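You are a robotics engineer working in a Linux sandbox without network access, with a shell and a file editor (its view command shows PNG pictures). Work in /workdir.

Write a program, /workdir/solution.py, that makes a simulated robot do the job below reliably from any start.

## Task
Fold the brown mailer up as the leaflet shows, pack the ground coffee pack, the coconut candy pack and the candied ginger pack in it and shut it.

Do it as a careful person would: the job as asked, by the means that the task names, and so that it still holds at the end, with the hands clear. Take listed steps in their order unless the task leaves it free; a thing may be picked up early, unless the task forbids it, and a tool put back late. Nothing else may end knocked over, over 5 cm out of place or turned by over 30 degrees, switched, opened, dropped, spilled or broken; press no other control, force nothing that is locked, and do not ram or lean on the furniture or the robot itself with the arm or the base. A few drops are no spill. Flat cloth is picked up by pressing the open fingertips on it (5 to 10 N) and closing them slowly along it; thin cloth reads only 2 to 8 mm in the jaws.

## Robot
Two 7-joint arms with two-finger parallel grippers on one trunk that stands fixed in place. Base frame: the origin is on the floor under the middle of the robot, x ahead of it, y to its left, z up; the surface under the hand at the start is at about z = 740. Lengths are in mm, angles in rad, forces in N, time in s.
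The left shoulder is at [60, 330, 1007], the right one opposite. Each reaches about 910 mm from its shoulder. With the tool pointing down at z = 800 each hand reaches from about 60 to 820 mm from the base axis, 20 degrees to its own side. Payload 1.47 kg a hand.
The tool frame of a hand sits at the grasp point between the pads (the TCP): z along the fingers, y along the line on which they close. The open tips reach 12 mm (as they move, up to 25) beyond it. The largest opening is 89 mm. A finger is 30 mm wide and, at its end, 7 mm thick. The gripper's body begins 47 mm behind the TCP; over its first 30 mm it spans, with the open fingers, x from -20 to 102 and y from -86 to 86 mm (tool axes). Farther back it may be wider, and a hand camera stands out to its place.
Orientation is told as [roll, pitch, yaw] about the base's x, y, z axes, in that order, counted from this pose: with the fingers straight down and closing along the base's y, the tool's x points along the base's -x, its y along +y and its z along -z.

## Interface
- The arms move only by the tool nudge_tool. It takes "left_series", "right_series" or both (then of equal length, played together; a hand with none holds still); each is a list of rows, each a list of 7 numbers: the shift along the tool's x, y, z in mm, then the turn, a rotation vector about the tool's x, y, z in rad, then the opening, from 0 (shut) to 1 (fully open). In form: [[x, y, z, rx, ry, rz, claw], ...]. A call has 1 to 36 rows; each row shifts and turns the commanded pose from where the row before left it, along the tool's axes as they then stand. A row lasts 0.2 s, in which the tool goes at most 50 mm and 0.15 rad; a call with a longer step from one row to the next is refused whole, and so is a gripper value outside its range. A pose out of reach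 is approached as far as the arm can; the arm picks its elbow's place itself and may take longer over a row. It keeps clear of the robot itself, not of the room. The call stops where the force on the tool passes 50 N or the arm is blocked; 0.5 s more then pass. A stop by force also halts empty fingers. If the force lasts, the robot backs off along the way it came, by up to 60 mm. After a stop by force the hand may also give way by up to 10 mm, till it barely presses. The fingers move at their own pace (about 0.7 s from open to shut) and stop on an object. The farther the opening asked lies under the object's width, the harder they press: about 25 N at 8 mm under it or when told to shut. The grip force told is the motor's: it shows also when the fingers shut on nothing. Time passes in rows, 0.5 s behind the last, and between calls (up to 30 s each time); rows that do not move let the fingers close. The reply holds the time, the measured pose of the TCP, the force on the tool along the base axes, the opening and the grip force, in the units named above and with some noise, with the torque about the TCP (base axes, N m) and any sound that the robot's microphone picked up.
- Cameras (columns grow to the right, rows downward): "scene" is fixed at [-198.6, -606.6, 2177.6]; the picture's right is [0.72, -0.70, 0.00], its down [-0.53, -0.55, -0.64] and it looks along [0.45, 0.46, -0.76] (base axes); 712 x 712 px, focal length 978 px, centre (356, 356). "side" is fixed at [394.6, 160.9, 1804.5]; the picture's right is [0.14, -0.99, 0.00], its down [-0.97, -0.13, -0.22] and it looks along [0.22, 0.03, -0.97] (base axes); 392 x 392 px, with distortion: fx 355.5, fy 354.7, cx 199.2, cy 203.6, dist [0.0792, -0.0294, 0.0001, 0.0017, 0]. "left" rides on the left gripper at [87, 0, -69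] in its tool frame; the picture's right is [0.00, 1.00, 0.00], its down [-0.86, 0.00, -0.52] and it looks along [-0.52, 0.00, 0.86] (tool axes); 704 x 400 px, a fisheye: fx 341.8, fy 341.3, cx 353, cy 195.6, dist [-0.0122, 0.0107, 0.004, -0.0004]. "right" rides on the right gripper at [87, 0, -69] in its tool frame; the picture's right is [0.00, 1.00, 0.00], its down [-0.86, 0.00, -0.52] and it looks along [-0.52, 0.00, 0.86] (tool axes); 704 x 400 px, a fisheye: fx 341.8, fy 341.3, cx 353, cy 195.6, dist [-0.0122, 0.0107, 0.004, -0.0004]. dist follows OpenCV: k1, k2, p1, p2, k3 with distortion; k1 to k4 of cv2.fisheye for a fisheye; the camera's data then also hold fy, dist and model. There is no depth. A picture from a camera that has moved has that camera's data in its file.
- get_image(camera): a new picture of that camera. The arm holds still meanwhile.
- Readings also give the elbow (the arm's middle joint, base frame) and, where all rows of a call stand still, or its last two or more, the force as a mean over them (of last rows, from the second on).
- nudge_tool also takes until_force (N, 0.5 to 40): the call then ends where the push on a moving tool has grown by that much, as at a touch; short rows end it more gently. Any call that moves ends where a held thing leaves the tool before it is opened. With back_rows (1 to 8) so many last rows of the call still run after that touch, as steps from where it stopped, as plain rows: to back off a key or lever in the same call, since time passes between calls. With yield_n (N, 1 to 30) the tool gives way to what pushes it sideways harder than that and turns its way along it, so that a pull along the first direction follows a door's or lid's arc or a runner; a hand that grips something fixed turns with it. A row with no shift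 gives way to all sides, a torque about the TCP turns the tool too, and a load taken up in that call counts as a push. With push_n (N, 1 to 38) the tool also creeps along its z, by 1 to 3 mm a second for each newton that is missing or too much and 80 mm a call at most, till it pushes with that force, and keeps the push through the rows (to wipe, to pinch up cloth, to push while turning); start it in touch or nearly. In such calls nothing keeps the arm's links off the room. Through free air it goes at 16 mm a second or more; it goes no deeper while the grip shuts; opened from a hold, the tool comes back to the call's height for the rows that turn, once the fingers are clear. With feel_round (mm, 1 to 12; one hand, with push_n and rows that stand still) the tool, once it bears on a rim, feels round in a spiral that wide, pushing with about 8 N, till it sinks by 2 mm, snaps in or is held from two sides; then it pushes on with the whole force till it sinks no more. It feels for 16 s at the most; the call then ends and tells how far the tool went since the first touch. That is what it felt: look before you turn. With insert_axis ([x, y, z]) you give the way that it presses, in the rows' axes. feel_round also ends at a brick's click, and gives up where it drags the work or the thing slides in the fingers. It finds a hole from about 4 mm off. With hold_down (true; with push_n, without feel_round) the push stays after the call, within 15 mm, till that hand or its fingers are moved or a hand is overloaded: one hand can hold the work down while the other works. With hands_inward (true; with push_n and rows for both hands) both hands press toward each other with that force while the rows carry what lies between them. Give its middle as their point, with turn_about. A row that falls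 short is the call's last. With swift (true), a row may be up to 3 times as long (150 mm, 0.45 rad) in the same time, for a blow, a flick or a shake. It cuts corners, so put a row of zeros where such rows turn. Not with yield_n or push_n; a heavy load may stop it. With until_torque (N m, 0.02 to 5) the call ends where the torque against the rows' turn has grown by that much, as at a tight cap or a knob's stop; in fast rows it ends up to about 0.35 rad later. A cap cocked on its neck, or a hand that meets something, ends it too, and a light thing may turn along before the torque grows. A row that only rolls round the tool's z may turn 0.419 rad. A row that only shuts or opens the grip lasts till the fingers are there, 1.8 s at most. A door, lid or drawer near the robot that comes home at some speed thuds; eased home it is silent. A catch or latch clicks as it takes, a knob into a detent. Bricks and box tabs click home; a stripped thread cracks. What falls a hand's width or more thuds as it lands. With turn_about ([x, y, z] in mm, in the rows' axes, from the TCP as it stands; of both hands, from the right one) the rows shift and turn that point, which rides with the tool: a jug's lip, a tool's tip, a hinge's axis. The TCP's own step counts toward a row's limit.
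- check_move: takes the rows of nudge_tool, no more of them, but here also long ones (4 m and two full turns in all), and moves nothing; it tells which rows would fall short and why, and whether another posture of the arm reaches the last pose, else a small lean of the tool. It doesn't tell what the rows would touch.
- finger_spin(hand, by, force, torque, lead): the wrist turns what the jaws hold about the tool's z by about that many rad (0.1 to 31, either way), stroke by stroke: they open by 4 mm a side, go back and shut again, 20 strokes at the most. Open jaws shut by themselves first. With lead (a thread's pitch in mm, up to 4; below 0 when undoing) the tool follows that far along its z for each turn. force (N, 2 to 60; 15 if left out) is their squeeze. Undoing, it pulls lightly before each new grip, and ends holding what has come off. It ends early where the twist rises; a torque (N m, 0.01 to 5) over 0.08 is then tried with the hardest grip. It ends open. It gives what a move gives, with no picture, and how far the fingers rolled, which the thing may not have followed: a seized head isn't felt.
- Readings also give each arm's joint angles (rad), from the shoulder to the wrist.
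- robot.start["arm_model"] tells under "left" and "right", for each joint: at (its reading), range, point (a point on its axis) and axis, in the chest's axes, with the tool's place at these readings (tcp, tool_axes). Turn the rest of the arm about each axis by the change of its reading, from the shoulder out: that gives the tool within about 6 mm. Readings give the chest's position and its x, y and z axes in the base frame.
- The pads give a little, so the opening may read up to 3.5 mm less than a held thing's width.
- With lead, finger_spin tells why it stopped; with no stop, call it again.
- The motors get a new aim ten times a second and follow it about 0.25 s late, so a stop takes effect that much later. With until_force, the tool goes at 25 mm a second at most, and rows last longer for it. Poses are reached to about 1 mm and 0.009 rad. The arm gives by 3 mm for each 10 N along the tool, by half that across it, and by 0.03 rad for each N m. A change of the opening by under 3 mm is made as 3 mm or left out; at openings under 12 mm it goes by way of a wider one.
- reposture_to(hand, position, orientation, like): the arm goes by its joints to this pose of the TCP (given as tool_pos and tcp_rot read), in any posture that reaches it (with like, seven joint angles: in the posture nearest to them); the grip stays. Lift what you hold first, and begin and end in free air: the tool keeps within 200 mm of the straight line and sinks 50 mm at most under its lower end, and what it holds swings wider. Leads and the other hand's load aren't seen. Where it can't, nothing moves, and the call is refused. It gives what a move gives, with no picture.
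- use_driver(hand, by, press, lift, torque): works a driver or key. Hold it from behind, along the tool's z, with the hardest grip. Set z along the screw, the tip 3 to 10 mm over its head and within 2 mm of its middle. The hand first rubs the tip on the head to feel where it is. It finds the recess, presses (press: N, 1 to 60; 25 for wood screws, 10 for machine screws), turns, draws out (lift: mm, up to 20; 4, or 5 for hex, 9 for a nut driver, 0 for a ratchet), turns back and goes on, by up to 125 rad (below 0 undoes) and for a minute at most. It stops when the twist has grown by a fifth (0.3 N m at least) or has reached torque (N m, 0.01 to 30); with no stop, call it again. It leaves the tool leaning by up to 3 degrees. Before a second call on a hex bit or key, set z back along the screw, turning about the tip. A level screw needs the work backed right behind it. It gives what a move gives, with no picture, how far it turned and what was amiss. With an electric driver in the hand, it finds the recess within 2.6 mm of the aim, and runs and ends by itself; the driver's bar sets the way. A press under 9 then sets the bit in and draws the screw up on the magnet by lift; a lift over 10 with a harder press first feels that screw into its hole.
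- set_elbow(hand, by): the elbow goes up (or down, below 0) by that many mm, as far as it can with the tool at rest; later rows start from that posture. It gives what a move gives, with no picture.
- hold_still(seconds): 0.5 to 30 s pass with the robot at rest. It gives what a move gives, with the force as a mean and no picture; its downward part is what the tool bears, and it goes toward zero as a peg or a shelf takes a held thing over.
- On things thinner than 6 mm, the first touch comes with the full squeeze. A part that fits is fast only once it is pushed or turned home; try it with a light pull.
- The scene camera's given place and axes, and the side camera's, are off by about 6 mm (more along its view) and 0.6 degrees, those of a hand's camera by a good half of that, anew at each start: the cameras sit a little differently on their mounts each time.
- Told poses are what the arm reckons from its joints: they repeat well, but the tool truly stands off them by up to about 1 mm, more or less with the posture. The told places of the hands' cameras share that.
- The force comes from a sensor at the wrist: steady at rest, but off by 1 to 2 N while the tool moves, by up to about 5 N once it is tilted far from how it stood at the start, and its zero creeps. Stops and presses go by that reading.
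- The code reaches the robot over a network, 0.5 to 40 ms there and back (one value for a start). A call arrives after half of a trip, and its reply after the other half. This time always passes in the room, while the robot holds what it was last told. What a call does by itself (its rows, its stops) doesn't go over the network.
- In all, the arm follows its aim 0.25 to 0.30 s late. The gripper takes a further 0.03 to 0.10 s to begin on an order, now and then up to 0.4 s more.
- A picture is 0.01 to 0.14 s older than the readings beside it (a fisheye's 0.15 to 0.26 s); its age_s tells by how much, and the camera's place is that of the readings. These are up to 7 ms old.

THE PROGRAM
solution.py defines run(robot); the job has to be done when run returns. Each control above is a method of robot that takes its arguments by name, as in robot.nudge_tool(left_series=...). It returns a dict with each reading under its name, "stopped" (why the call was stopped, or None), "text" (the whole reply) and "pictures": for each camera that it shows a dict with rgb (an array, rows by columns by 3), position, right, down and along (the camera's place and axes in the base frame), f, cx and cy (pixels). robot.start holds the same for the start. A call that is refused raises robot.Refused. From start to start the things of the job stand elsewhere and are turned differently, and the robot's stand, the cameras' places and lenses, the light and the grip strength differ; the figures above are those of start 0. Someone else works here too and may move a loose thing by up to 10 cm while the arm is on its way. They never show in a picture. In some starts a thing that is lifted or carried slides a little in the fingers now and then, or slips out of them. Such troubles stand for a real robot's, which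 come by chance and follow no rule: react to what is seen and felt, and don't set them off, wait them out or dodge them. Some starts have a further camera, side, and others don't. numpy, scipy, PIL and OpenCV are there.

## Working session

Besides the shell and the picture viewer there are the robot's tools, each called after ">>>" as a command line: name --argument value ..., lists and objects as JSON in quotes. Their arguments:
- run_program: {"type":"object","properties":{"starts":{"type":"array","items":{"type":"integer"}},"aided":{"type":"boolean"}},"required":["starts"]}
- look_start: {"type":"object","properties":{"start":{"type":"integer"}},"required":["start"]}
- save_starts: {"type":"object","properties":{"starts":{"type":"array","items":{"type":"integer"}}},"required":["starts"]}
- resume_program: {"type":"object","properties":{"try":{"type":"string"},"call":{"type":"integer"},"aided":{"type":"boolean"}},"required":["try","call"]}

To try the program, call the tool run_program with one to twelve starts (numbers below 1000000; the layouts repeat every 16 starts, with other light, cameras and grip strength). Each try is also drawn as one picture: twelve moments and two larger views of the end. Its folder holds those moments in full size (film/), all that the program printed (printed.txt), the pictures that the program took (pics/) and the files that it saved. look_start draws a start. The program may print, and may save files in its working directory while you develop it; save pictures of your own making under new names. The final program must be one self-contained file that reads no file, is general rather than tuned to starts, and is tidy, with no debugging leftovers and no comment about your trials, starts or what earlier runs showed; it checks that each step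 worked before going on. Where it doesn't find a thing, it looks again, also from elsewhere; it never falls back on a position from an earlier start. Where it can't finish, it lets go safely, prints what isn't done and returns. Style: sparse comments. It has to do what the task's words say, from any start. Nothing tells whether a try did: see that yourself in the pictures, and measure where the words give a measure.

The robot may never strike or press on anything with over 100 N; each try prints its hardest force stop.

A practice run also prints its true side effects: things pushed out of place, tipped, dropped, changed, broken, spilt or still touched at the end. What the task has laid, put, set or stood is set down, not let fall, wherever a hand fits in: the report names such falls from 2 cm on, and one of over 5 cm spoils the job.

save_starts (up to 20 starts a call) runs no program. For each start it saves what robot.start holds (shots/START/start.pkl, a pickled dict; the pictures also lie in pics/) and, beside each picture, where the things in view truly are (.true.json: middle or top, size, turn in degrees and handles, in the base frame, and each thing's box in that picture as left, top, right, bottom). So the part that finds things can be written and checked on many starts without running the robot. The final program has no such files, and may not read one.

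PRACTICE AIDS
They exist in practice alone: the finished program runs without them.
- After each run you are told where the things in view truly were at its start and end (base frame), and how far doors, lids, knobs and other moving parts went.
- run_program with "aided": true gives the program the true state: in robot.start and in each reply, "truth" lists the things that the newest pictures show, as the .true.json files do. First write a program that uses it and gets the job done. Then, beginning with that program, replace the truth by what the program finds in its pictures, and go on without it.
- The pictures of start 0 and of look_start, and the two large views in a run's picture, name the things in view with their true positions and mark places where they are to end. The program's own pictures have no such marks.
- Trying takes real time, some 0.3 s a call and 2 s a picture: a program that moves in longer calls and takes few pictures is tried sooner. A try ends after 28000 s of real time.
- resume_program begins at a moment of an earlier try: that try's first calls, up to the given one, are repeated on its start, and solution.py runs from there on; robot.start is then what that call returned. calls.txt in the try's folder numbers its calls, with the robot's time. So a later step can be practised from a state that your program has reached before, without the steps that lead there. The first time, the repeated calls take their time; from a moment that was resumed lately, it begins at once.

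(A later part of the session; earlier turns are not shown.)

```bash
cd /workdir && ls && ls dev
```

```text
__pycache__
dev
pics
runs
shots
solution.py
start0
aid.py
arms.py
cam.py
chk.py
e1.py
e10.py
e11.py
e12.py
e13.py
e14.py
e15.py
e16.py
e17.py
e18.py
e19.py
e2.py
e20.py
e21.py
e22.py
e23.py
e24.py
e25.py
e26.py
e27.py
e28.py
e29.py
e3.py
e30.py
e4.py
e5.py
e6.py
e7.py
e8.py
e9.py
geo.py
grip.py
lib0.py
mk.sh
mont.py
s1.py
s2.py
s3.py
s4.py
s5.py
see.py
t1.py
t2.py
t3.py
t4.py
t5.py
t6.py
t7.py
v1.py
v2.py
vv.py
```

```bash
cd /workdir/dev && cat mk.sh geo.py see.py
```

```text
#!/bin/bash
cd /workdir/dev; cat "$@" > ../solution.py; python3 -m py_compile ../solution.py && echo ok
import re

import cv2
import numpy as np
from scipy import ndimage, optimize
from scipy.spatial.transform import Rotation

X, Y, Z = np.eye(3)
DOWN = np.diag([-1.0, 1.0, -1.0])
SIDE = {'left': -1, 'right': 1}
OTHER = {'left': 'right', 'right': 'left'}
TABLE = 740.0
JAWS = 88.9


def vec(*a):
    return np.array(a, float)


def unit(v):
    return np.asarray(v, float) / np.linalg.norm(v)


def sin(deg):
    return np.sin(np.radians(deg))


def cos(deg):
    return np.cos(np.radians(deg))


def rot(axis, deg):
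    return Rotation.from_rotvec(unit(axis) * np.radians(deg)).as_matrix()


def frame(z, x):
    z = unit(z)
    x = unit(x - z * (x @ z))
    return np.column_stack([x, np.cross(z, x), z])


def reach(gap):
    """How far the fingertips stand out beyond the TCP at this opening."""
    return np.sqrt(55 ** 2 - (gap / 2 - 9) ** 2) - 29.95


# The mailer's own axes: x along the box, y towards the lid, z up from the table.
def _panels():
    def both(half):
        return half + [(-u, v) for u, v in half[::-1]]

    panels = {
        'base': (None, vec(0, 0, 0), X, both([(103, -52), (103, 52)])),
        'front': ('base', vec(0, -52, 1.5), -X, both([(100, -105), (100, -52)])),
        'back': ('base', vec(0, 52, 1.5), X, both([(100, 52), (100, 105)])),
        'lid': ('back', vec(0, 105, 1.5), X, both([(92, 105), (92, 204)])),
        'tuck': ('lid', vec(0, 204, 1.5), X, both([(90, 204), (90, 235), (85, 247), (73, 252)])),
    }
    ear = [(100, 54), (146, 54), (149, 57), (149, 89), (123, 103), (100, 104)]
    wing = [(92, 107), (107, 110), (122, 122), (134, 140), (140, 156), (140, 182), (92, 198)]
    for side, s in SIDE.items():
        for name, parent, outline in (
                ('front ear', 'front', [(u, -v) for u, v in ear]),
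                ('back ear', 'back', ear),
                ('wing', 'lid', wing),
                ('outer', 'base', [(103, -53), (156, -53), (156, 53), (103, 53)]),
                ('top', side + ' outer', [(156, -53), (163, -53), (163, 53), (156, 53)]),
                ('inner', side + ' top', [(163, -47), (215, -45), (215, 45), (163, 47)])):
            panels[f'{side} {name}'] = (parent, vec(s * outline[0][0], 0, 1.5), -s * Y, [(s * u, v) for u, v in outline])
    return panels


PANELS = _panels()


def folded(angles):
    """Turn and shift of each panel for these fold angles."""
    out = {}
    for name, (parent, hinge, axis, _) in PANELS.items():
        R, t = out.get(parent, (np.eye(3), np.zeros(3)))
        turn = rot(axis, angles.get(name, 0))
        out[name] = R @ turn, t + R @ (hinge - turn @ hinge)
    return out


class Mailer:
    """Where the mailer lies and how it is folded, and hand poses told in its axes."""

    def __init__(self, x, y, yaw, angles=None):
        self.origin, self.yaw, self.axes = vec(x, y, TABLE), yaw, rot(Z, yaw)
        self.angles = {name: 0.0 for name in PANELS} | (angles or {})

    def changed(self, x=0, y=0, yaw=0, **angles):
        return Mailer(self.origin[0] + x, self.origin[1] + y, self.yaw + yaw,
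                      {name: now + angles.get(name, 0) for name, now in self.angles.items()})

    def panels(self):
        return {name: (self.axes @ R, self.at(t)) for name, (R, t) in folded(self.angles).items()}

    def rims(self):
        """Points on the panels' rims, and the way the rim runs at each."""
        parts = [(SLABS[name][2] @ R.T + t, SLABS[name][3] @ R.T) for name, (R, t) in self.panels().items()]
        return [np.vstack(p) for p in zip(*parts)]

    def covers(self, eye, points):
        """Which of the rays from the eye through these points meet card."""
        met = np.zeros(len(points), bool)
        for name, (R, t) in self.panels().items():
            normals, offsets = SLABS[name][:2]
            rate = normals @ R.T @ (points - eye).T + 1e-9
            far = (offsets - normals @ R.T @ (eye - t))[:, None] / rate
            met |= np.where(rate < 0, far, 0).max(0) < np.where(rate > 0, far, np.inf).min(0)
        return met

    def at(self, point):
        return self.origin + self.axes @ point

    def tips(self, point, R, gap=0):
        """The pose with the middle between the fingertips at this point."""
        return self.at(point - R[:, 2] * reach(gap)), self.axes @ R, gap

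    def touch(self, point, normal, R):
        """The pose with the shut fingers' end against the face that has this outward normal."""
        n = R.T @ normal
        return self.tips(point + normal * (15 * abs(n[0]) + 6 * abs(n[1])), R)


def slab(outline):
    """A panel as half-spaces, with points along the rims of both its faces."""
    corners = np.array([(*c, 0) for c in outline], float)
    normals, offsets, points, runs = [Z, -Z], [3, 0], [], []
    for a, b in zip(corners, np.roll(corners, -1, 0)):
        out = unit(np.cross(b - a, Z))
        out *= np.sign(out @ (a - corners.mean(0)))
        normals.append(out)
        offsets.append(out @ a)
        n = max(1, int(np.linalg.norm(b - a) / 7))
        points += [a + (b - a) * (k + 0.5) / n + z * Z for k in range(n) for z in (0, 3)]
        runs += [unit(b - a)] * 2 * n
    return [np.array(part) for part in (normals, offsets, points, runs)]


SLABS = {name: slab(panel[3]) for name, panel in PANELS.items()}


def tones(rgb):
    """Log of red over green, of blue over green, and of green."""
    r, g, b = np.log(cv2.GaussianBlur(rgb.astype(np.float32), (0, 0), 0.7) + 4).transpose(2, 0, 1)
    return np.dstack([r - g, b - g, g])


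def table_tone(rgb):
    """The commonest tone among the bright greenish pixels."""
    found = tones(rgb).reshape(-1, 3)
    found = found[(found[:, 0] < 0.03) & (found[:, 2] > np.percentile(found[:, 2], 60))]
    return np.median(found, 0)


class View:
    """A hand camera's picture, sorted by colour into card, table and floor."""

    def __init__(self, hand, picture, table, mount):
        self.hand, self.picture = hand, picture
        self.told = np.column_stack([picture[k] for k in ('right', 'down', 'along')])
        self.seat(mount)
        self.red, self.blue, self.light = (tones(picture['rgb']) - table).transpose(2, 0, 1)
        brown = (0.79 * self.red - 0.61 * self.blue) / 0.356
        pink = (0.61 * self.red + 0.79 * self.blue) / 0.2
        self.card = np.clip(brown, 0, 1) * np.clip(1 - pink, 0, 1) * (self.light > -1.7)
        self.table = np.clip(1 - np.hypot(brown, 1.2 * pink), 0, 1) * (self.light > -1.1)
        self.floor = np.clip(pink, 0, 1) * (brown > 0.8) * (self.light > -1.7)
        self.ground = self.table + self.floor

    def seat(self, mount):
        """Corrects the told place of the camera by a shift (mm) and a turn (degrees) in its own axes."""
        self.eye = self.picture['position'] + self.told @ mount[:3]
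        self.axes = self.told @ Rotation.from_rotvec(np.radians(mount[3:])).as_matrix()

    def pixels(self, points):
        c = self.picture
        x, y, z = np.moveaxis((points - self.eye) @ self.axes, -1, 0)
        r = np.hypot(x, y) + 1e-9
        angle = np.minimum(np.arctan2(r, z), 1.5)
        scale = angle * (1 + sum(k * angle ** (2 * i + 2) for i, k in enumerate(c['dist']))) / r
        return c['cx'] + c['f'] * x * scale, c['cy'] + c['fy'] * y * scale

    def read(self, layer, points):
        column, row = self.pixels(points)
        return ndimage.map_coordinates(layer, [row, column], order=1)

    def border(self, inner, outer, points, out, span):
        """How far along `out` from each point the one colour gives way to the other; nan where it doesn't."""
        steps = np.linspace(-span, span, 21)
        band = max(1.2, span / 6) * vec(0.5, 1, 1.5)
        at = points[:, None, None] + out[:, None, None] * (steps[:, None] + np.r_[-band, band])[..., None]
        score = self.read(inner, at[:, :, :3]).mean(2) * self.read(outer, at[:, :, 3:]).mean(2)
        best = (score - 0.15 * abs(steps) / span).argmax(1)
        peak = score[np.arange(len(best)), best]
        weight = np.maximum(score - 0.6 * peak[:, None], 0) * (abs(steps - steps[best, None]) < 2 * band[1]) + 1e-9
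        return np.where((peak > 0.4) & (best % 20 > 0), weight @ steps / weight.sum(1), np.nan)

    def outline(self, box, span):
        """The rim points on the mailer's outline, each with the plane through the eye in which it was seen."""
        points, runs = box.rims()
        out = np.cross(points - self.eye, runs)
        out /= np.linalg.norm(out, axis=1)[:, None]
        side = box.covers(self.eye, points - 0.5 * out) * 1 - box.covers(self.eye, points + 0.5 * out)
        index = np.flatnonzero(side)
        points, runs, out = points[index], runs[index], out[index] * side[index, None]
        found = self.border(self.card, self.ground, points, out, span)
        shown = self.read(self.card + self.ground, points) > 0.5
        planes = np.cross(points + found[:, None] * out - self.eye, runs) * side[index, None]
        planes = planes / np.linalg.norm(planes, axis=1)[:, None] @ self.axes
        seen = np.isfinite(found)
        return index[seen], planes[seen], np.sum(shown | seen)


def fit(box, views, loose, mounts=None, spans=(24, 14, 8, 4, 3)):
    """Moves the mailer, bends the loose panels (name: how many degrees they may be off) and, if given, reseats the
    cameras, till its outline lies on that in the pictures. Also returns the share of the outline that agrees."""
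    names = ['x', 'y', 'yaw', *loose]
    doubt = vec(40, 40, 20, *loose.values(), *[3, 3, 3, 0.4, 0.4, 0.4] * len(mounts or ()))

    def state(x):
        for hand, mount in zip(mounts or (), x[len(names):].reshape(-1, 6)):
            mounts[hand] = mount
        for view in views if mounts else ():
            view.seat(mounts[view.hand])
        return box.changed(**dict(zip(names, x)))

    def misses(x):
        points = state(x).rims()[0]
        return np.concatenate([np.sum((points[index] - view.eye) @ view.axes * planes, 1)
                               for view, (index, planes, _) in zip(views, seen)])

    x = np.zeros(len(doubt))
    for span in spans:
        seen = [view.outline(state(x), span) for view in views]
        miss = misses(x)
        slope = np.column_stack([(misses(x + 0.05 * d) - miss) / 0.05 for d in np.eye(len(x))])
        step = np.zeros(len(x))
        for scale in span * vec(0.6, 0.4, 0.3, 0.2, 0.2):
            weight = 0.5 / (1 + ((miss + slope @ step) / scale) ** 2) ** 2
            step = np.linalg.solve(slope.T * weight @ slope + np.diag(doubt ** -2), -slope.T * weight @ miss - x / doubt ** 2)
        x += step
    miss = misses(x)
    return state(x), np.sum(abs(miss) < 2) / max(sum(s[2] for s in seen), 80)


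def search(box, views, span, turn, step):
    """The place within that many mm and degrees where the mailer lies best on the card in the pictures."""
    points = (box.rims()[0] - box.origin)[::17]
    shifts = np.mgrid[-span:span + 1:step, -span:span + 1:step, :1].reshape(3, -1).T
    best = []
    for yaw in np.arange(-turn, turn + 1, step / 2):
        at = box.origin + shifts[:, None] + points @ rot(Z, yaw).T
        score = sum(view.read(view.card - view.ground, at).sum(1) for view in views)
        best.append((score.max(), *shifts[score.argmax(), :2], yaw))
    return box.changed(*max(best)[1:])
```

```bash
cd /workdir/dev && cat arms.py aid.py s1.py s2.py
```

```text
class Trouble(Exception):
    pass


def swing_and_yaw(hand, R):
    """Splits an orientation into a tilt and a yaw that lies in this wrist's range."""
    axis = np.cross(-Z, R[:, 2])
    size = np.linalg.norm(axis)
    swing = axis / max(size, 1e-9) * np.arctan2(size, -R[2, 2])
    M = Rotation.from_rotvec(-swing).as_matrix() @ R @ DOWN
    yaw = -SIDE[hand] * np.degrees(np.arctan2(M[1, 0], M[0, 0]))
    return swing, -SIDE[hand] * ((yaw + 45) % 360 - 45)


def blend(hand, Ra, Rb, t):
    (sa, ya), (sb, yb) = swing_and_yaw(hand, Ra), swing_and_yaw(hand, Rb)
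    return Rotation.from_rotvec(sa + (sb - sa) * t).as_matrix() @ rot(Z, ya + (yb - ya) * t) @ DOWN


def raised(pose, by):
    return pose[0] + by * Z, pose[1], pose[2]


class Arms:
    """Moves the hands through poses (place, axes, opening in mm) given in the base frame."""

    def __init__(self, robot):
        self.robot = robot
        self.last, self.clicks = {}, 0
        self.note(robot.start)
        self.aim = {h: (*self.pose(h), min(self.gap(h), JAWS)) for h in SIDE}
        self.holding = set()

    def note(self, reply):
        self.last = {**self.last, **reply}
        self.clicks += 'click' in reply.get('text', '').partition('heard:')[2].partition('\n')[0]
        return reply

    def pose(self, hand):
        turn = Rotation.from_euler('xyz', self.last[hand + '_tcp_rot']).as_matrix()
        return vec(*self.last[hand + '_tool_pos']), turn @ DOWN

    def gap(self, hand):
        return self.last[hand + '_gripper_width']

    def force(self, hand):
        return vec(*self.last[hand + '_wrist_force'])

    def picture(self, camera):
        return self.note(self.robot.get_image(camera=camera))['pictures'][camera]

    def _poses(self, ways, step, turn):
        poses = {h: [self.aim[h]] for h in ways}
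        for i in range(max(map(len, ways.values()))):
            legs, n = {}, 1
            for h, way in ways.items():
                a = poses[h][-1]
                b = [old if new is None else new for old, new in zip(a, way[min(i, len(way) - 1)])]
                turns = [blend(h, a[1], b[1], t) for t in np.linspace(0, 1, 5)]
                angle = 4 * max(Rotation.from_matrix(p.T @ q).magnitude() for p, q in zip(turns, turns[1:]))
                n = max(n, np.linalg.norm(b[0] - a[0]) / step, angle / turn)
                legs[h] = a, b
            n = int(np.ceil(n - 1e-6))
            for h, (a, b) in legs.items():
                poses[h] += [(a[0] + (b[0] - a[0]) * k / n, blend(h, a[1], b[1], k / n), b[2]) for k in range(1, n + 1)]
        return {h: p[1:] for h, p in poses.items()}

    def move(self, ways, step=40, turn=0.13, wait=0, **options):
        """Runs each hand through its list of poses; None keeps a part. Returns why it stopped early, if it did."""
        ways = {**{h: [(None, None, None)] for h in self.holding}, **ways}
        poses = {h: p + p[-1:] * wait for h, p in self._poses(ways, step, turn).items()}
        done, total, again = 0, len(next(iter(poses.values()))), 3
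        while done < total:
            series = {}
            for h, p in poses.items():
                run = [self.aim[h]] + p[done:done + 36]
                series[h + '_series'] = [
                    [*map(float, a[1].T @ (b[0] - a[0])), *map(float, Rotation.from_matrix(a[1].T @ b[1]).as_rotvec()),
                     float(np.clip(b[2] / JAWS, 0, 1))] for a, b in zip(run, run[1:])]
            reply = self.note(self.robot.nudge_tool(**series, **options))
            why = reply['stopped'] or next((s for s in reply['text'].split('\n') if 'out of reach' in s), None)
            if not why:
                done = min(done + 36, total)
                self.aim.update({h: p[done - 1] for h, p in poses.items()})
                continue
            found = re.search(r'row (\d+)', why)
            row = min(done + int(found.group(1)) - 1, total - 1) if found else done
            for h, p in poses.items():
                self._resync(h, p[row][2])
            if 'held thing' not in why or not again:
                return why
            done, again = max(row - 1, 0), again - 1
        for h in poses:
            if 'push_n' in options:
                self._resync(h, self.aim[h][2])
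            elif h not in self.holding and np.linalg.norm(self.force(h)) < 1:
                (p, R, gap), (seen, axes) = self.aim[h], self.pose(h)
                self.aim[h] = p + 0.6 * (seen - p), blend(h, R, axes, 0.5), gap
        return None

    def _resync(self, hand, gap):
        (p, R), F = self.pose(hand), self.force(hand)
        self.aim[hand] = p - F * vec(0.15, 0.15, 0.3) * (np.linalg.norm(F) > 2), R, gap

    def wait(self, seconds):
        self.move({h: [(None, None, None)] for h in SIDE}, wait=int(seconds * 5))

    def bear(self, hand, push, most=30, zero=0):
        """Sinks the hand, by that many mm at most, till it pushes straight down with this force."""
        self.holding.add(hand)
        start = self.aim[hand][0]
        outward = unit((start - vec(60, -330 * SIDE[hand], 0)) * vec(1, 1, 0))
        for _ in range(12):
            p, F = self.aim[hand][0], self.force(hand) - zero
            down = min(0.3 * (push - F[2]), 5, most - start[2] + p[2])
            if abs(down) < 0.04 * push:
                return abs(F[2] - push) < 0.2 * push
            self.move({hand: [(p - down * (Z + 0.28 * outward) + 0.1 * F * vec(1, 1, 0), None, None)]}, step=2.5, wait=1)
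        return False

    def press(self, hand, pose, push):
        """Sets the fingertips down at this pose and presses straight down."""
        self.move({hand: [raised(pose, 3)]}, wait=1)
        zero = self.force(hand)
        self.move({hand: [pose]})
        return self.bear(hand, push, 0.3 * push + 8, zero)

    def lift(self, hand, by=40):
        """Ends a press and raises the hand."""
        p, R = self.pose(hand)
        self.move({hand: [(p + Z, None, None)]}, step=4)
        self.holding.discard(hand)
        self.move({hand: [(p + by * Z, None, None)]})


np.set_printoptions(precision=1, suppress=True, linewidth=200)
TRUTH = {}
_note = Arms.note
_move = Arms.move
_n = [0]


def _noted(self, reply):
    _n[0] += 1
    tr = reply.get('truth') or []
    if isinstance(tr, dict): tr = tr['things']
    self.fresh = [t['name'].replace('brown mailer ', '') for t in tr]
    for n, t in zip(self.fresh, tr): TRUTH[n] = t
    if 'text' in reply and _n[0] > 1:
        ex = [l for l in reply['text'].split('\n') if not l.startswith(('t:', 'left_', 'right_', 'chest', 'stopped')) and 'allow a turn' not in l and 'picture' not in l and 'stops so far' not in l and l.strip() not in ('', 'taken')]
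        if ex: print(f'  [{_n[0] - 1}] note:', [e[:150] for e in ex])
        if reply.get('stopped') and 'as was asked' not in reply['stopped']: print(f'  [{_n[0] - 1}] stop:', reply['stopped'][:100])
    return _note(self, reply)


Arms.note = _noted


def true_box():
    m = TRUTH['brown mailer']
    return Mailer(*m['centre'][:2], m['yaw'])


def ang(a, tag='', cams=('scene',)):
    fr = set()
    for c in cams: a.picture(c); fr |= set(a.fresh)
    m = TRUTH['brown mailer']
    ab = lambda n: ''.join(w[0] for w in n.split())
    w = [n for n in fr if 'wing' in n]
    if w and 'back wall' not in fr:
        b = true_box(); q = b.axes.T @ (vec(*TRUTH[w[0]]['pivot']) - b.origin); tag += f' (chain {np.degrees(np.arctan2(q[2] - 1.5, q[1] - 52)):.0f})'
    print(f'[{_n[0] - 1}]', tag, *map(int, m['centre']), int(m['yaw']), m['tilt'], *[f"{ab(n)}={TRUTH[n]['now']:.0f}" for n in sorted(fr) if 'now' in TRUTH[n] and abs(TRUTH[n]['now']) > 1])
    return true_box()


def st(a, box, tag='', hands=('left', 'right')):
    print(f"[{_n[0] - 1}] {tag} t={a.last['t']:.0f}", *[f"{h[0]}: tip{box.axes.T @ (a.pose(h)[0] + a.pose(h)[1][:, 2] * reach(a.gap(h)) - box.origin)} F{box.axes.T @ a.force(h)} w{a.gap(h)}" for h in hands])


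WEIGHT_CENTRE = vec(0, 55, 0)


def wrap(deg):
    return (deg + 180) % 360 - 180


def stretch(hand, p, R):
    """Distance from the shoulder to the wrist; the arm gives out at about 640."""
    w = p - 247 * R[:, 2] - vec(60, -330 * SIDE[hand], 1007)
    along = w @ R[:, 2]
    return np.hypot(np.linalg.norm(w - along * R[:, 2]) - 76, along)


def home(hand):
    return vec(370, -340 * SIDE[hand], 1020), None, None


def best_stroke(box, shift, turn, edge):
    """A hand, its pressing pose and its end pose, to drag the flat blank part of the way."""
    options = []
    whole = min(1, 90 / max(np.linalg.norm(shift), 1), 45 / max(abs(turn), 1))
    for part in whole * vec(1, 0.7, 0.4):
        for site in (vec(-103, 0, 3), vec(103, 0, 3), vec(-92, 154, 3), vec(92, 154, 3)):
            arm = box.axes @ (site - WEIGHT_CENTRE)
            way = (part * shift + rot(Z, part * turn) @ arm - arm) / 0.68
            for hand in SIDE:
                for x in (X, -X):
                    p, R, gap = box.tips(site, frame(-Z, x), JAWS)
                    twist = part * turn / 0.6
                    yaw = -SIDE[hand] * swing_and_yaw(hand, R)[1]
                    far = max(stretch(hand, p, R), stretch(hand, p + way, R))
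                    if (far < 620 and min(p[0], p[0] + 0.8 * way[0]) > edge + 25
                            and all(0 < y < 290 for y in (yaw, yaw - SIDE[hand] * twist))):
                        options.append((100 * part / whole - far / 10 - abs(yaw - 130) / 20, hand, (p, R, gap),
                                        (p + way, rot(Z, twist) @ R, gap)))
    if not options:
        raise Trouble('the blank lies out of reach')
    return max(options, key=lambda o: o[0])[1:]


def slide_to_edge(a, look, edge):
    for _ in range(14):
        box = look()
        turn = wrap(-90 - box.yaw)
        shift = vec(edge + 108, 0, TABLE) - box.at(WEIGHT_CENTRE)
        if abs(turn) < 4 and abs(box.origin[0] - edge - 53) < 7 and abs(shift[1]) < 40:
            return box
        shift[1] -= np.clip(shift[1], -25, 25)
        hand, start, end = best_stroke(box, shift, turn, edge)
        a.move({hand: [raised(start, 110), raised(start, 20)], OTHER[hand]: [home(OTHER[hand])]})
        a.press(hand, start, 10)
        sunk = a.aim[hand][0] - start[0]
        a.move({hand: [(end[0] + sunk, *end[1:])]}, step=12, turn=0.08)
        a.lift(hand, 110)
    raise Trouble('the blank could not be brought to the edge')


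HOLD_MIDDLE = frame(vec(sin(20), 0, -cos(20)), -X)


def hold(a, hand, box, u, v, R, gap=0, push=25, over=60):
    low = 15 * abs(R[2, 0]) + (gap / 2 + 6) * abs(R[2, 1])
    pose = box.tips(vec(u, v, 3 + low), R, gap)
    a.move({hand: [raised(pose, over), raised(pose, 15)]})
    a.press(hand, pose, push)


def flank(box, point, R, depth):
    """The pose with the shut fingers' upper flank, that far from their end, at this point."""
    side = R[:, 0] * np.sign(R[2, 0])
    return box.tips(point - 15 * side + depth * R[:, 2], R)


def from_front(pitch):
    return frame(vec(0, sin(pitch), -cos(pitch)), -Y)


def crease_back(a, box):
    def under(angle):
        return flank(box, vec(35, 52 - 157 * cos(angle) - 1.5 * sin(angle), 157 * sin(angle)), from_front(30), 18)

    hold(a, 'left', box, -15, 78, HOLD_MIDDLE)
    below = flank(box, vec(35, -108, -5), from_front(30), 18)
    aside = flank(box, vec(35, -130, -5), from_front(30), 18)
    a.move({'right': [raised(aside, 150), aside]})
    a.move({'right': [below] + [under(t) for t in range(0, 66, 5)]}, step=10, wait=10); st(a, box, 'B top'); ang(a)
    a.move({'right': [under(t) for t in range(60, -1, -5)] + [below, aside]}, step=15)
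    a.lift('left')


def fold_front(a, box, most=146):
    def arc(angle):
        along, normal = vec(0, -cos(angle), sin(angle)), vec(0, -sin(angle), -cos(angle))
        hinge = vec(35, -52, 1.5) + 1.5 * normal
        if angle < 60:
            return flank(box, hinge + 53 * along, from_front(30), 18)
        return box.touch(hinge + 38 * along, normal, from_front(30))

    hold(a, 'left', box, -15, 10, HOLD_MIDDLE, over=40)
    aside = flank(box, vec(35, -130, -5), from_front(30), 18)
    a.move({'right': [aside, flank(box, vec(35, -108, -5), from_front(30), 18)]})
    a.move({'right': [arc(t) for t in [*range(0, 141, 10), most]]}, step=6); st(a, box, 'C top')
    a.wait(7); st(a, box, 'C held'); ang(a)
    a.move({'right': [arc(t) for t in range(130, 59, -10)]}, step=8)


def leaning(side=0, front=0, camera=-Y):
    """Tool axes with the hand leaning out to the box's right and to its front by these angles."""
    return frame(vec(-np.tan(np.radians(side)), np.tan(np.radians(front)), -1), camera)


def behind_back(box, angle):
    u, r, roll = (np.interp(angle, (15, 45, 100, 112, 120, 128, 135), values) for values in (
        (125, 118, 112, 100, 60, 0, -20), (118, 118, 115, 110, 90, 50, 38), (50, 50, 50, 40, 15, 0, 0)))
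    R = leaning(side=roll, camera=Y)
    along, normal = vec(0, cos(angle), sin(angle)), vec(0, sin(angle), -cos(angle))
    past_wing = max(0, R[:, 2] @ normal) * (140 - u) / sin(50)
    return box.touch(vec(u, 52, 1.5) + r * along + (1.5 + past_wing) * normal, normal, R)


def round_back_ear(box, s, angle):
    side, front, z, r = (np.interp(angle, (0, 50, 90, 130), values) for values in (
        (50, 48, 25, 5), (0, 12, 20, 18), (14, 16, 20, 22), (40, 37, 33, 33)))
    along, normal = vec(s * cos(angle), -sin(angle), 0), vec(s * sin(angle), cos(angle), 0)
    hinge = vec(s * 100, 52 + np.interp(angle, (90, 130), (0, 5)), z)
    return box.touch(hinge + r * along + 1.5 * normal, normal, leaning(s * side, front))


def round_front_ear(box, s, angle):
    along, normal = vec(s * cos(angle), sin(angle), 0), vec(s * sin(angle), -cos(angle), 0)
    return box.touch(vec(s * 100, -52, 14) + 33 * along + 1.5 * normal, normal, leaning())


def grip_front(a, hand, box, u):
    R = leaning(camera=SIDE[hand] * X)
    pose = box.tips(vec(u, -53, 20), R, 3)
    a.move({hand: [(pose[0] + 70 * Z, pose[1], 34), (*pose[:2], 34)]}, step=25)
    a.move({hand: [(None, None, 0)]}, wait=2)
    a.holding.add(hand)
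    a.move({hand: [(pose[0] - 1.5 * Z, None, None)]})


def let_go(a, hand):
    a.move({hand: [(a.pose(hand)[0], None, 30)]}, wait=2)
    a.holding.discard(hand)
    a.move({hand: [raised(a.aim[hand], 80)]})


def fold_back(a, box, begin, most, seconds):
    def aside(angle):
        p, R, gap = behind_back(box, angle)
        return p + box.axes @ vec(55, 0, 0), R, gap

    angles = [t for t in [*range(begin, 100, 5), *range(100, 141, 4)] if t < most] + [most]
    a.move({'right': [raised(aside(begin), 60), aside(begin)]})
    a.move({'right': [behind_back(box, t) for t in angles]}, step=12); st(a, box, 'D top')
    a.wait(seconds); st(a, box, 'D held'); ang(a)
    end = int(0.45 * most)
    a.move({'right': [behind_back(box, t) for t in angles[::-1] if t >= end] + [aside(end)]}, step=14)


def fold_ears(a, hand, box, most=160):
    s = SIDE[hand]
    first = round_back_ear(box, s, -18)
    aside = first[0] + box.axes @ vec(s * 50, 0, 0), *first[1:]
    a.move({hand: [raised(aside, 100), aside]})
    a.move({hand: [round_back_ear(box, s, t) for t in [*range(-15, most, 10), most]]}, step=8, wait=10); st(a, box, 'back ear'); ang(a)
    a.move({hand: [round_back_ear(box, s, t) for t in range(most, 55, -10)] + [box.tips(vec(s * 150, 0, 80), leaning(s * 20))]}, step=12)
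    first = round_front_ear(box, s, -25)
    a.move({hand: [raised(first, 66), first]})
    a.move({hand: [round_front_ear(box, s, t) for t in [*range(-25, most, 10), most]]}, step=8, wait=10); st(a, box, 'front ear'); ang(a)
    a.move({hand: [round_front_ear(box, s, t) for t in range(most, 55, -10)] + [box.tips(vec(s * 160, -30, 90), leaning())]}, step=12)
```

```bash
cd /workdir/dev && cat s3.py s4.py s5.py
```

```text
PACK = vec(44, 70, 22)


def over_pack(hand, place, yaw, z, gap):
    """The pose that has the jaws across a pack whose short side runs along this yaw."""
    options = [frame(-Z, rot(Z, yaw + t) @ X) for t in (90, -90)]
    R = min(options, key=lambda R: abs(-SIDE[hand] * swing_and_yaw(hand, R)[1] - 110))
    return vec(*place[:2], TABLE + z + reach(PACK[0])), R, gap


def park(a, hand, place, yaw, spot):
    p, R, gap = over_pack(hand, place, yaw, 6, 72)
    a.move({hand: [(p + 100 * Z, R, gap), (p, R, gap)]}, step=30)
    a.move({hand: [(None, None, 41)]}, wait=3); print('grip', a.gap(hand), a.last[hand + '_grip_force'])
    q = vec(*spot, p[2])
    a.move({hand: [(p + 8 * Z, None, None), (q + 8 * Z, None, None), (q, None, None)]}, step=25)
    a.move({hand: [(None, None, 65)]}, wait=2)
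    a.move({hand: [(q + 120 * Z, None, None)]})


def pack_away(a, hand, place, yaw, box, u):
    R = leaning(0, 12)
    packs = [Mailer(*place[:2], yaw + t) for t in (0, 180)]
    def cost(pack):
        p, axes, _ = pack.tips(vec(0, 0, 8), R, PACK[0])
        turned = -SIDE[hand] * swing_and_yaw(hand, axes)[1]
        return abs(turned - 150) / 4 + max(stretch(hand, p, axes), 580)
    p, axes, _ = min(packs, key=cost).tips(vec(0, 0, 8), R, PACK[0])
    a.move({hand: [(p + 110 * Z, axes, 72)]})
    a.move({hand: [(p, axes, 72)]}, step=25)
    a.move({hand: [(None, None, 41)]}, wait=3); print('grip', a.gap(hand), a.last[hand + '_grip_force'])
    q, there, _ = box.tips(vec(u, 0, 11), R, PACK[0])
    beside = box.tips(vec(SIDE[hand] * 280, -30, 90), R, PACK[0])[0]
    a.move({hand: [(p + 70 * Z, None, None), (beside, there, None), (q - 80 * there[:, 2], None, None)]}, step=30)
    a.move({hand: [(q - 25 * there[:, 2], None, None), (q + 4 * Z, None, None)]}, step=20)
    a.move({hand: [(q - 3 * Z, None, None)]}, step=2, until_force=3); st(a, box, 'set', [hand])
    a.move({hand: [(None, None, 50)]}, wait=2)
    a.move({hand: [(q + 20 * Z, None, None), (q - 90 * there[:, 2], None, None), (beside + 40 * Z, None, None)]}, step=20)


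def inner_finger(box, s, corner, v, R, gap):
    """The pose with the inner finger's outer corner at this (u, z) of the right side, or its mirror image."""
    inward = R[:, 1] * np.sign(-s * R[0, 1])
    return box.tips(vec(s * corner[0], v, corner[1]) - (gap / 2 + 6) * inward, R, gap)


def raising_side(box, s, angle):
    roll, front, v = (np.interp(angle, (20, 45, 60, 90), values) for values in (
        (30, 30, 32, 22), (0, 0, 5, 12), (-35, -25, -15, -3)))
    along, normal = vec(cos(angle), sin(angle)), vec(sin(angle), -cos(angle))
    corner = vec(103, 1.5) + 1.5 * normal
    if angle < 60:
        corner += 112 * along + 22 * vec(-sin(roll), -cos(roll)) + 6 * vec(cos(roll), -sin(roll))
    else:
        corner += np.interp(angle, (60, 90), (90, 97)) * along + np.interp(angle, (60, 80), (6, 0)) * normal
    return inner_finger(box, s, corner, v, leaning(s * roll, front), 0)


def on_inner_wall(angle, r):
    """A point on the inner wall's face and its normal, as (u, z), with the wall tipped this far over the outer one."""
    top = min(0.9 * angle, 88)
    along, normal = vec(-sin(angle), cos(angle)), vec(cos(angle), sin(angle))
    return vec(103 - 7 * sin(top), 54.5 + 7 * cos(top)) + r * along + 1.5 * normal, normal


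def tipping_side(box, s, angle, r):
    (u, z), (nu, nz) = on_inner_wall(angle, r)
    return box.touch(vec(s * u, -3, z), vec(s * nu, 0, nz), leaning(s * np.interp(angle, (0, 60), (26, 0)), 12))


def rolling_side(box, s, angle, gap):
    corner = on_inner_wall(angle, 36)[0] + vec(-6, 2)
    return inner_finger(box, s, corner, -3, leaning(s * np.interp(angle, (95, 115), (-6, 0)), 12), gap)


def pinching_side(box, s, gap):
    return box.tips(vec(s * (104.5 - gap / 2), -3, np.interp(gap, (10, 36), (14, 26))), leaning(0, 12), gap)


def wringing_side(box, s, roll, z):
    """The jaws lean inward on the double wall: the inner tip at its foot, the outer pad at its top."""
    gap = 10 * cos(roll) + (55 - z) * sin(roll)
    return box.tips(vec(s * (94.5 + gap / 2), -3, z), leaning(-s * roll, 12), gap)[:2] + (0,)


def roll_side(a, hand, box):
    s = SIDE[hand]
    p, R, _ = raising_side(box, s, 0)
    below = p + box.axes @ vec(s * 3, 0, -5), R, 0
    aside = p + box.axes @ vec(s * 25, 0, -5), R, 0
    a.move({hand: [raised(aside, 100), raised(aside, 35)]})
    if a.move({hand: [aside]}, until_force=6):
        raise Trouble('no room beside the table')
    a.move({hand: [below] + [raising_side(box, s, t) for t in range(0, 91, 6)]}, step=10); st(a, box, 'raised'); ang(a)
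    a.move({hand: [tipping_side(box, s, t, 18) for t in range(0, 106, 5)]}, step=8, wait=15); st(a, box, 'tipped', [hand]); ang(a)
    a.move({hand: [tipping_side(box, s, 90, 18), tipping_side(box, s, 88, 36)]
            + [rolling_side(box, s, 90, gap) for gap in range(0, 61, 10)]}, step=4)
    a.move({hand: [rolling_side(box, s, t, np.interp(t, (115, 130, 140), (60, 46, 38))) for t in range(95, 141, 5)]}, step=8); st(a, box, 'rolled', [hand]); ang(a, cams=('scene', hand))
    a.move({hand: [pinching_side(box, s, gap) for gap in (32, 28, 22, 18)]}, step=8, wait=2); st(a, box, 'pinched', [hand]); ang(a, cams=(hand,))
    a.move({hand: [wringing_side(box, s, 5, 22)]}, step=3, wait=4)
    a.move({hand: [wringing_side(box, s, 14, 16)]}, step=2, turn=0.03)
    a.bear(hand, 28, 12); st(a, box, 'wrung', [hand]); ang(a, cams=(hand,))
    release(a, hand, 34); ang(a, 'released', cams=(hand,))
    a.press(hand, box.tips(vec(s * 98.5, 0, 60), leaning(0, 12)), 22); st(a, box, f'pressed, clicks {a.clicks}', [hand]); ang(a, cams=(hand,))
    a.lift(hand, 30)


def release(a, hand, gap, by=60):
    a.move({hand: [(*a.pose(hand), None)]}, step=3)
    a.move({hand: [(None, None, gap)]}, wait=2)
    a.holding.discard(hand)
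    a.move({hand: [raised(a.aim[hand], by)]}, step=20)


def hold_ears(a, hand, box):
    """Pinches the tips of both ears and pushes them down, which stands both long walls upright."""
    p, R, _ = box.tips(vec(SIDE[hand] * 100, 3.5, 24), leaning(0, 10), 3)
    a.move({hand: [(p + 70 * Z, R, 40)]})
    a.move({hand: [(p, R, 40)]}, step=15)
    a.move({hand: [(None, None, 0)]}, wait=3)
    a.bear(hand, 27, 25); st(a, box, 'ears down', [hand]); ang(a)
    a.bear(hand, 10)


def hold_side(a, hand, box):
    p, R, _ = box.tips(vec(SIDE[hand] * 99.5, -15, 34), leaning(0, 20), 10)
    a.move({hand: [(p - 50 * R[:, 2], R, 28)]})
    a.move({hand: [(p, R, 28)]}, step=15)
    a.move({hand: [(None, None, 0)]}, wait=3)
    a.bear(hand, 5, 4)


def carry(a, hand, box, goal):
    p, R, gap = a.aim[hand]
    turn = goal.axes @ box.axes.T
    a.move({hand: [(goal.origin + turn @ (p - box.origin), turn @ R, gap)]}, step=10, turn=0.05)


def round_wing(box, s, angle):
    side, front = (np.interp(angle, (0, 50, 90, 130, 160), values) for values in ((35, 35, 20, 5, 0), (0, 10, 18, 22, 25)))
    along, normal = vec(s * cos(angle), -sin(angle), 0), vec(s * sin(angle), cos(angle), 0)
    return box.touch(vec(s * 92, 52, 112) + 38 * along + 1.5 * normal, normal, leaning(s * side, front))


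def fold_wing(a, hand, box, most=185):
    s = SIDE[hand]
    first = round_wing(box, s, -20)
    aside = first[0] + box.axes @ vec(s * 40, 0, 0), *first[1:]
    a.move({hand: [raised(aside, 40), aside]})
    a.move({hand: [round_wing(box, s, t) for t in [*range(-20, most, 10), most]]}, step=8, wait=35); st(a, box, 'wing'); ang(a, cams=('scene', hand))
    a.move({hand: [round_wing(box, s, t) for t in range(most, 69, -10)] + [box.tips(vec(s * 160, -20, 150), leaning(s * 20, 10))]}, step=12)


def lid_point(lid, tuck, along_lid, along_tuck=0, out=0):
    """A point of the lid, or of the tuck, that far outside its middle plane."""
    last = lid + tuck if along_tuck else lid
    return (vec(0, 52, 54.5) + along_lid * vec(0, -sin(lid), cos(lid)) + along_tuck * vec(0, -sin(last), cos(last))
            + out * vec(0, cos(last), sin(last)))


def on_tuck(box, lid, tuck, gap, r=22):
    R = rot(X, lid + tuck) @ frame(-Z, X)
    return box.tips(30 * X + lid_point(lid, tuck, 99, r), R, 3)[:2] + (gap,)


def crease_tuck(a, hand, box):
    a.move({hand: [on_tuck(box, 0, 0, 40, 75)]})
    a.move({hand: [on_tuck(box, 0, 0, 40)]}, step=15)
    a.move({hand: [(None, None, 0)]}, wait=3); st(a, box, 'tuck gripped'); ang(a)
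    a.move({hand: [on_tuck(box, -t / 7.5, t, 0) for t in range(0, 113, 7)]}, step=10, wait=35); st(a, box, 'tuck bent'); ang(a)
    a.move({hand: [on_tuck(box, t / 3 - 15, 112 - t, 0) for t in range(0, 46, 5)]}, step=10)
    a.move({hand: [(None, None, 30)]}, wait=2)
    a.move({hand: [on_tuck(box, 0, 67, 30, 70)]}, step=15)


def astride(box, lid, tuck, along_lid, r=33, loose=0):
    """The jaws astride the edge between lid and tuck, one fingertip on each."""
    rear, front = lid_point(lid, tuck, along_lid, 0, 1.5), lid_point(lid, tuck, 99, r, 1.5)
    across = rear - front
    R = frame(np.cross(across, X), X)
    return box.tips(20 * X + (rear + front) / 2 - loose * R[:, 2], R, np.linalg.norm(across) + 2 * loose)


def on_wall_top(box, s):
    R = leaning(s * 65, 0)
    return box.tips(vec(s * 97, -10, 61), R)


def behind_lid(box, lid, gap, along_lid=82):
    """The upright jaws with the rear fingertip on the lid's outside."""
    return box.tips(20 * X + lid_point(lid, 0, along_lid, 0, 1.5) - gap / 2 * Y, frame(-Z, X), gap)


def pushing_lid(box, z, lean, gap):
    """The rear fingertip at this height on the lid, the front one clear of the front wall."""
    R = rot(X, lean) @ frame(-Z, X)
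    return box.tips(vec(20, -60 + gap, z) + gap / 2 * R[:, 1], R, gap)
```

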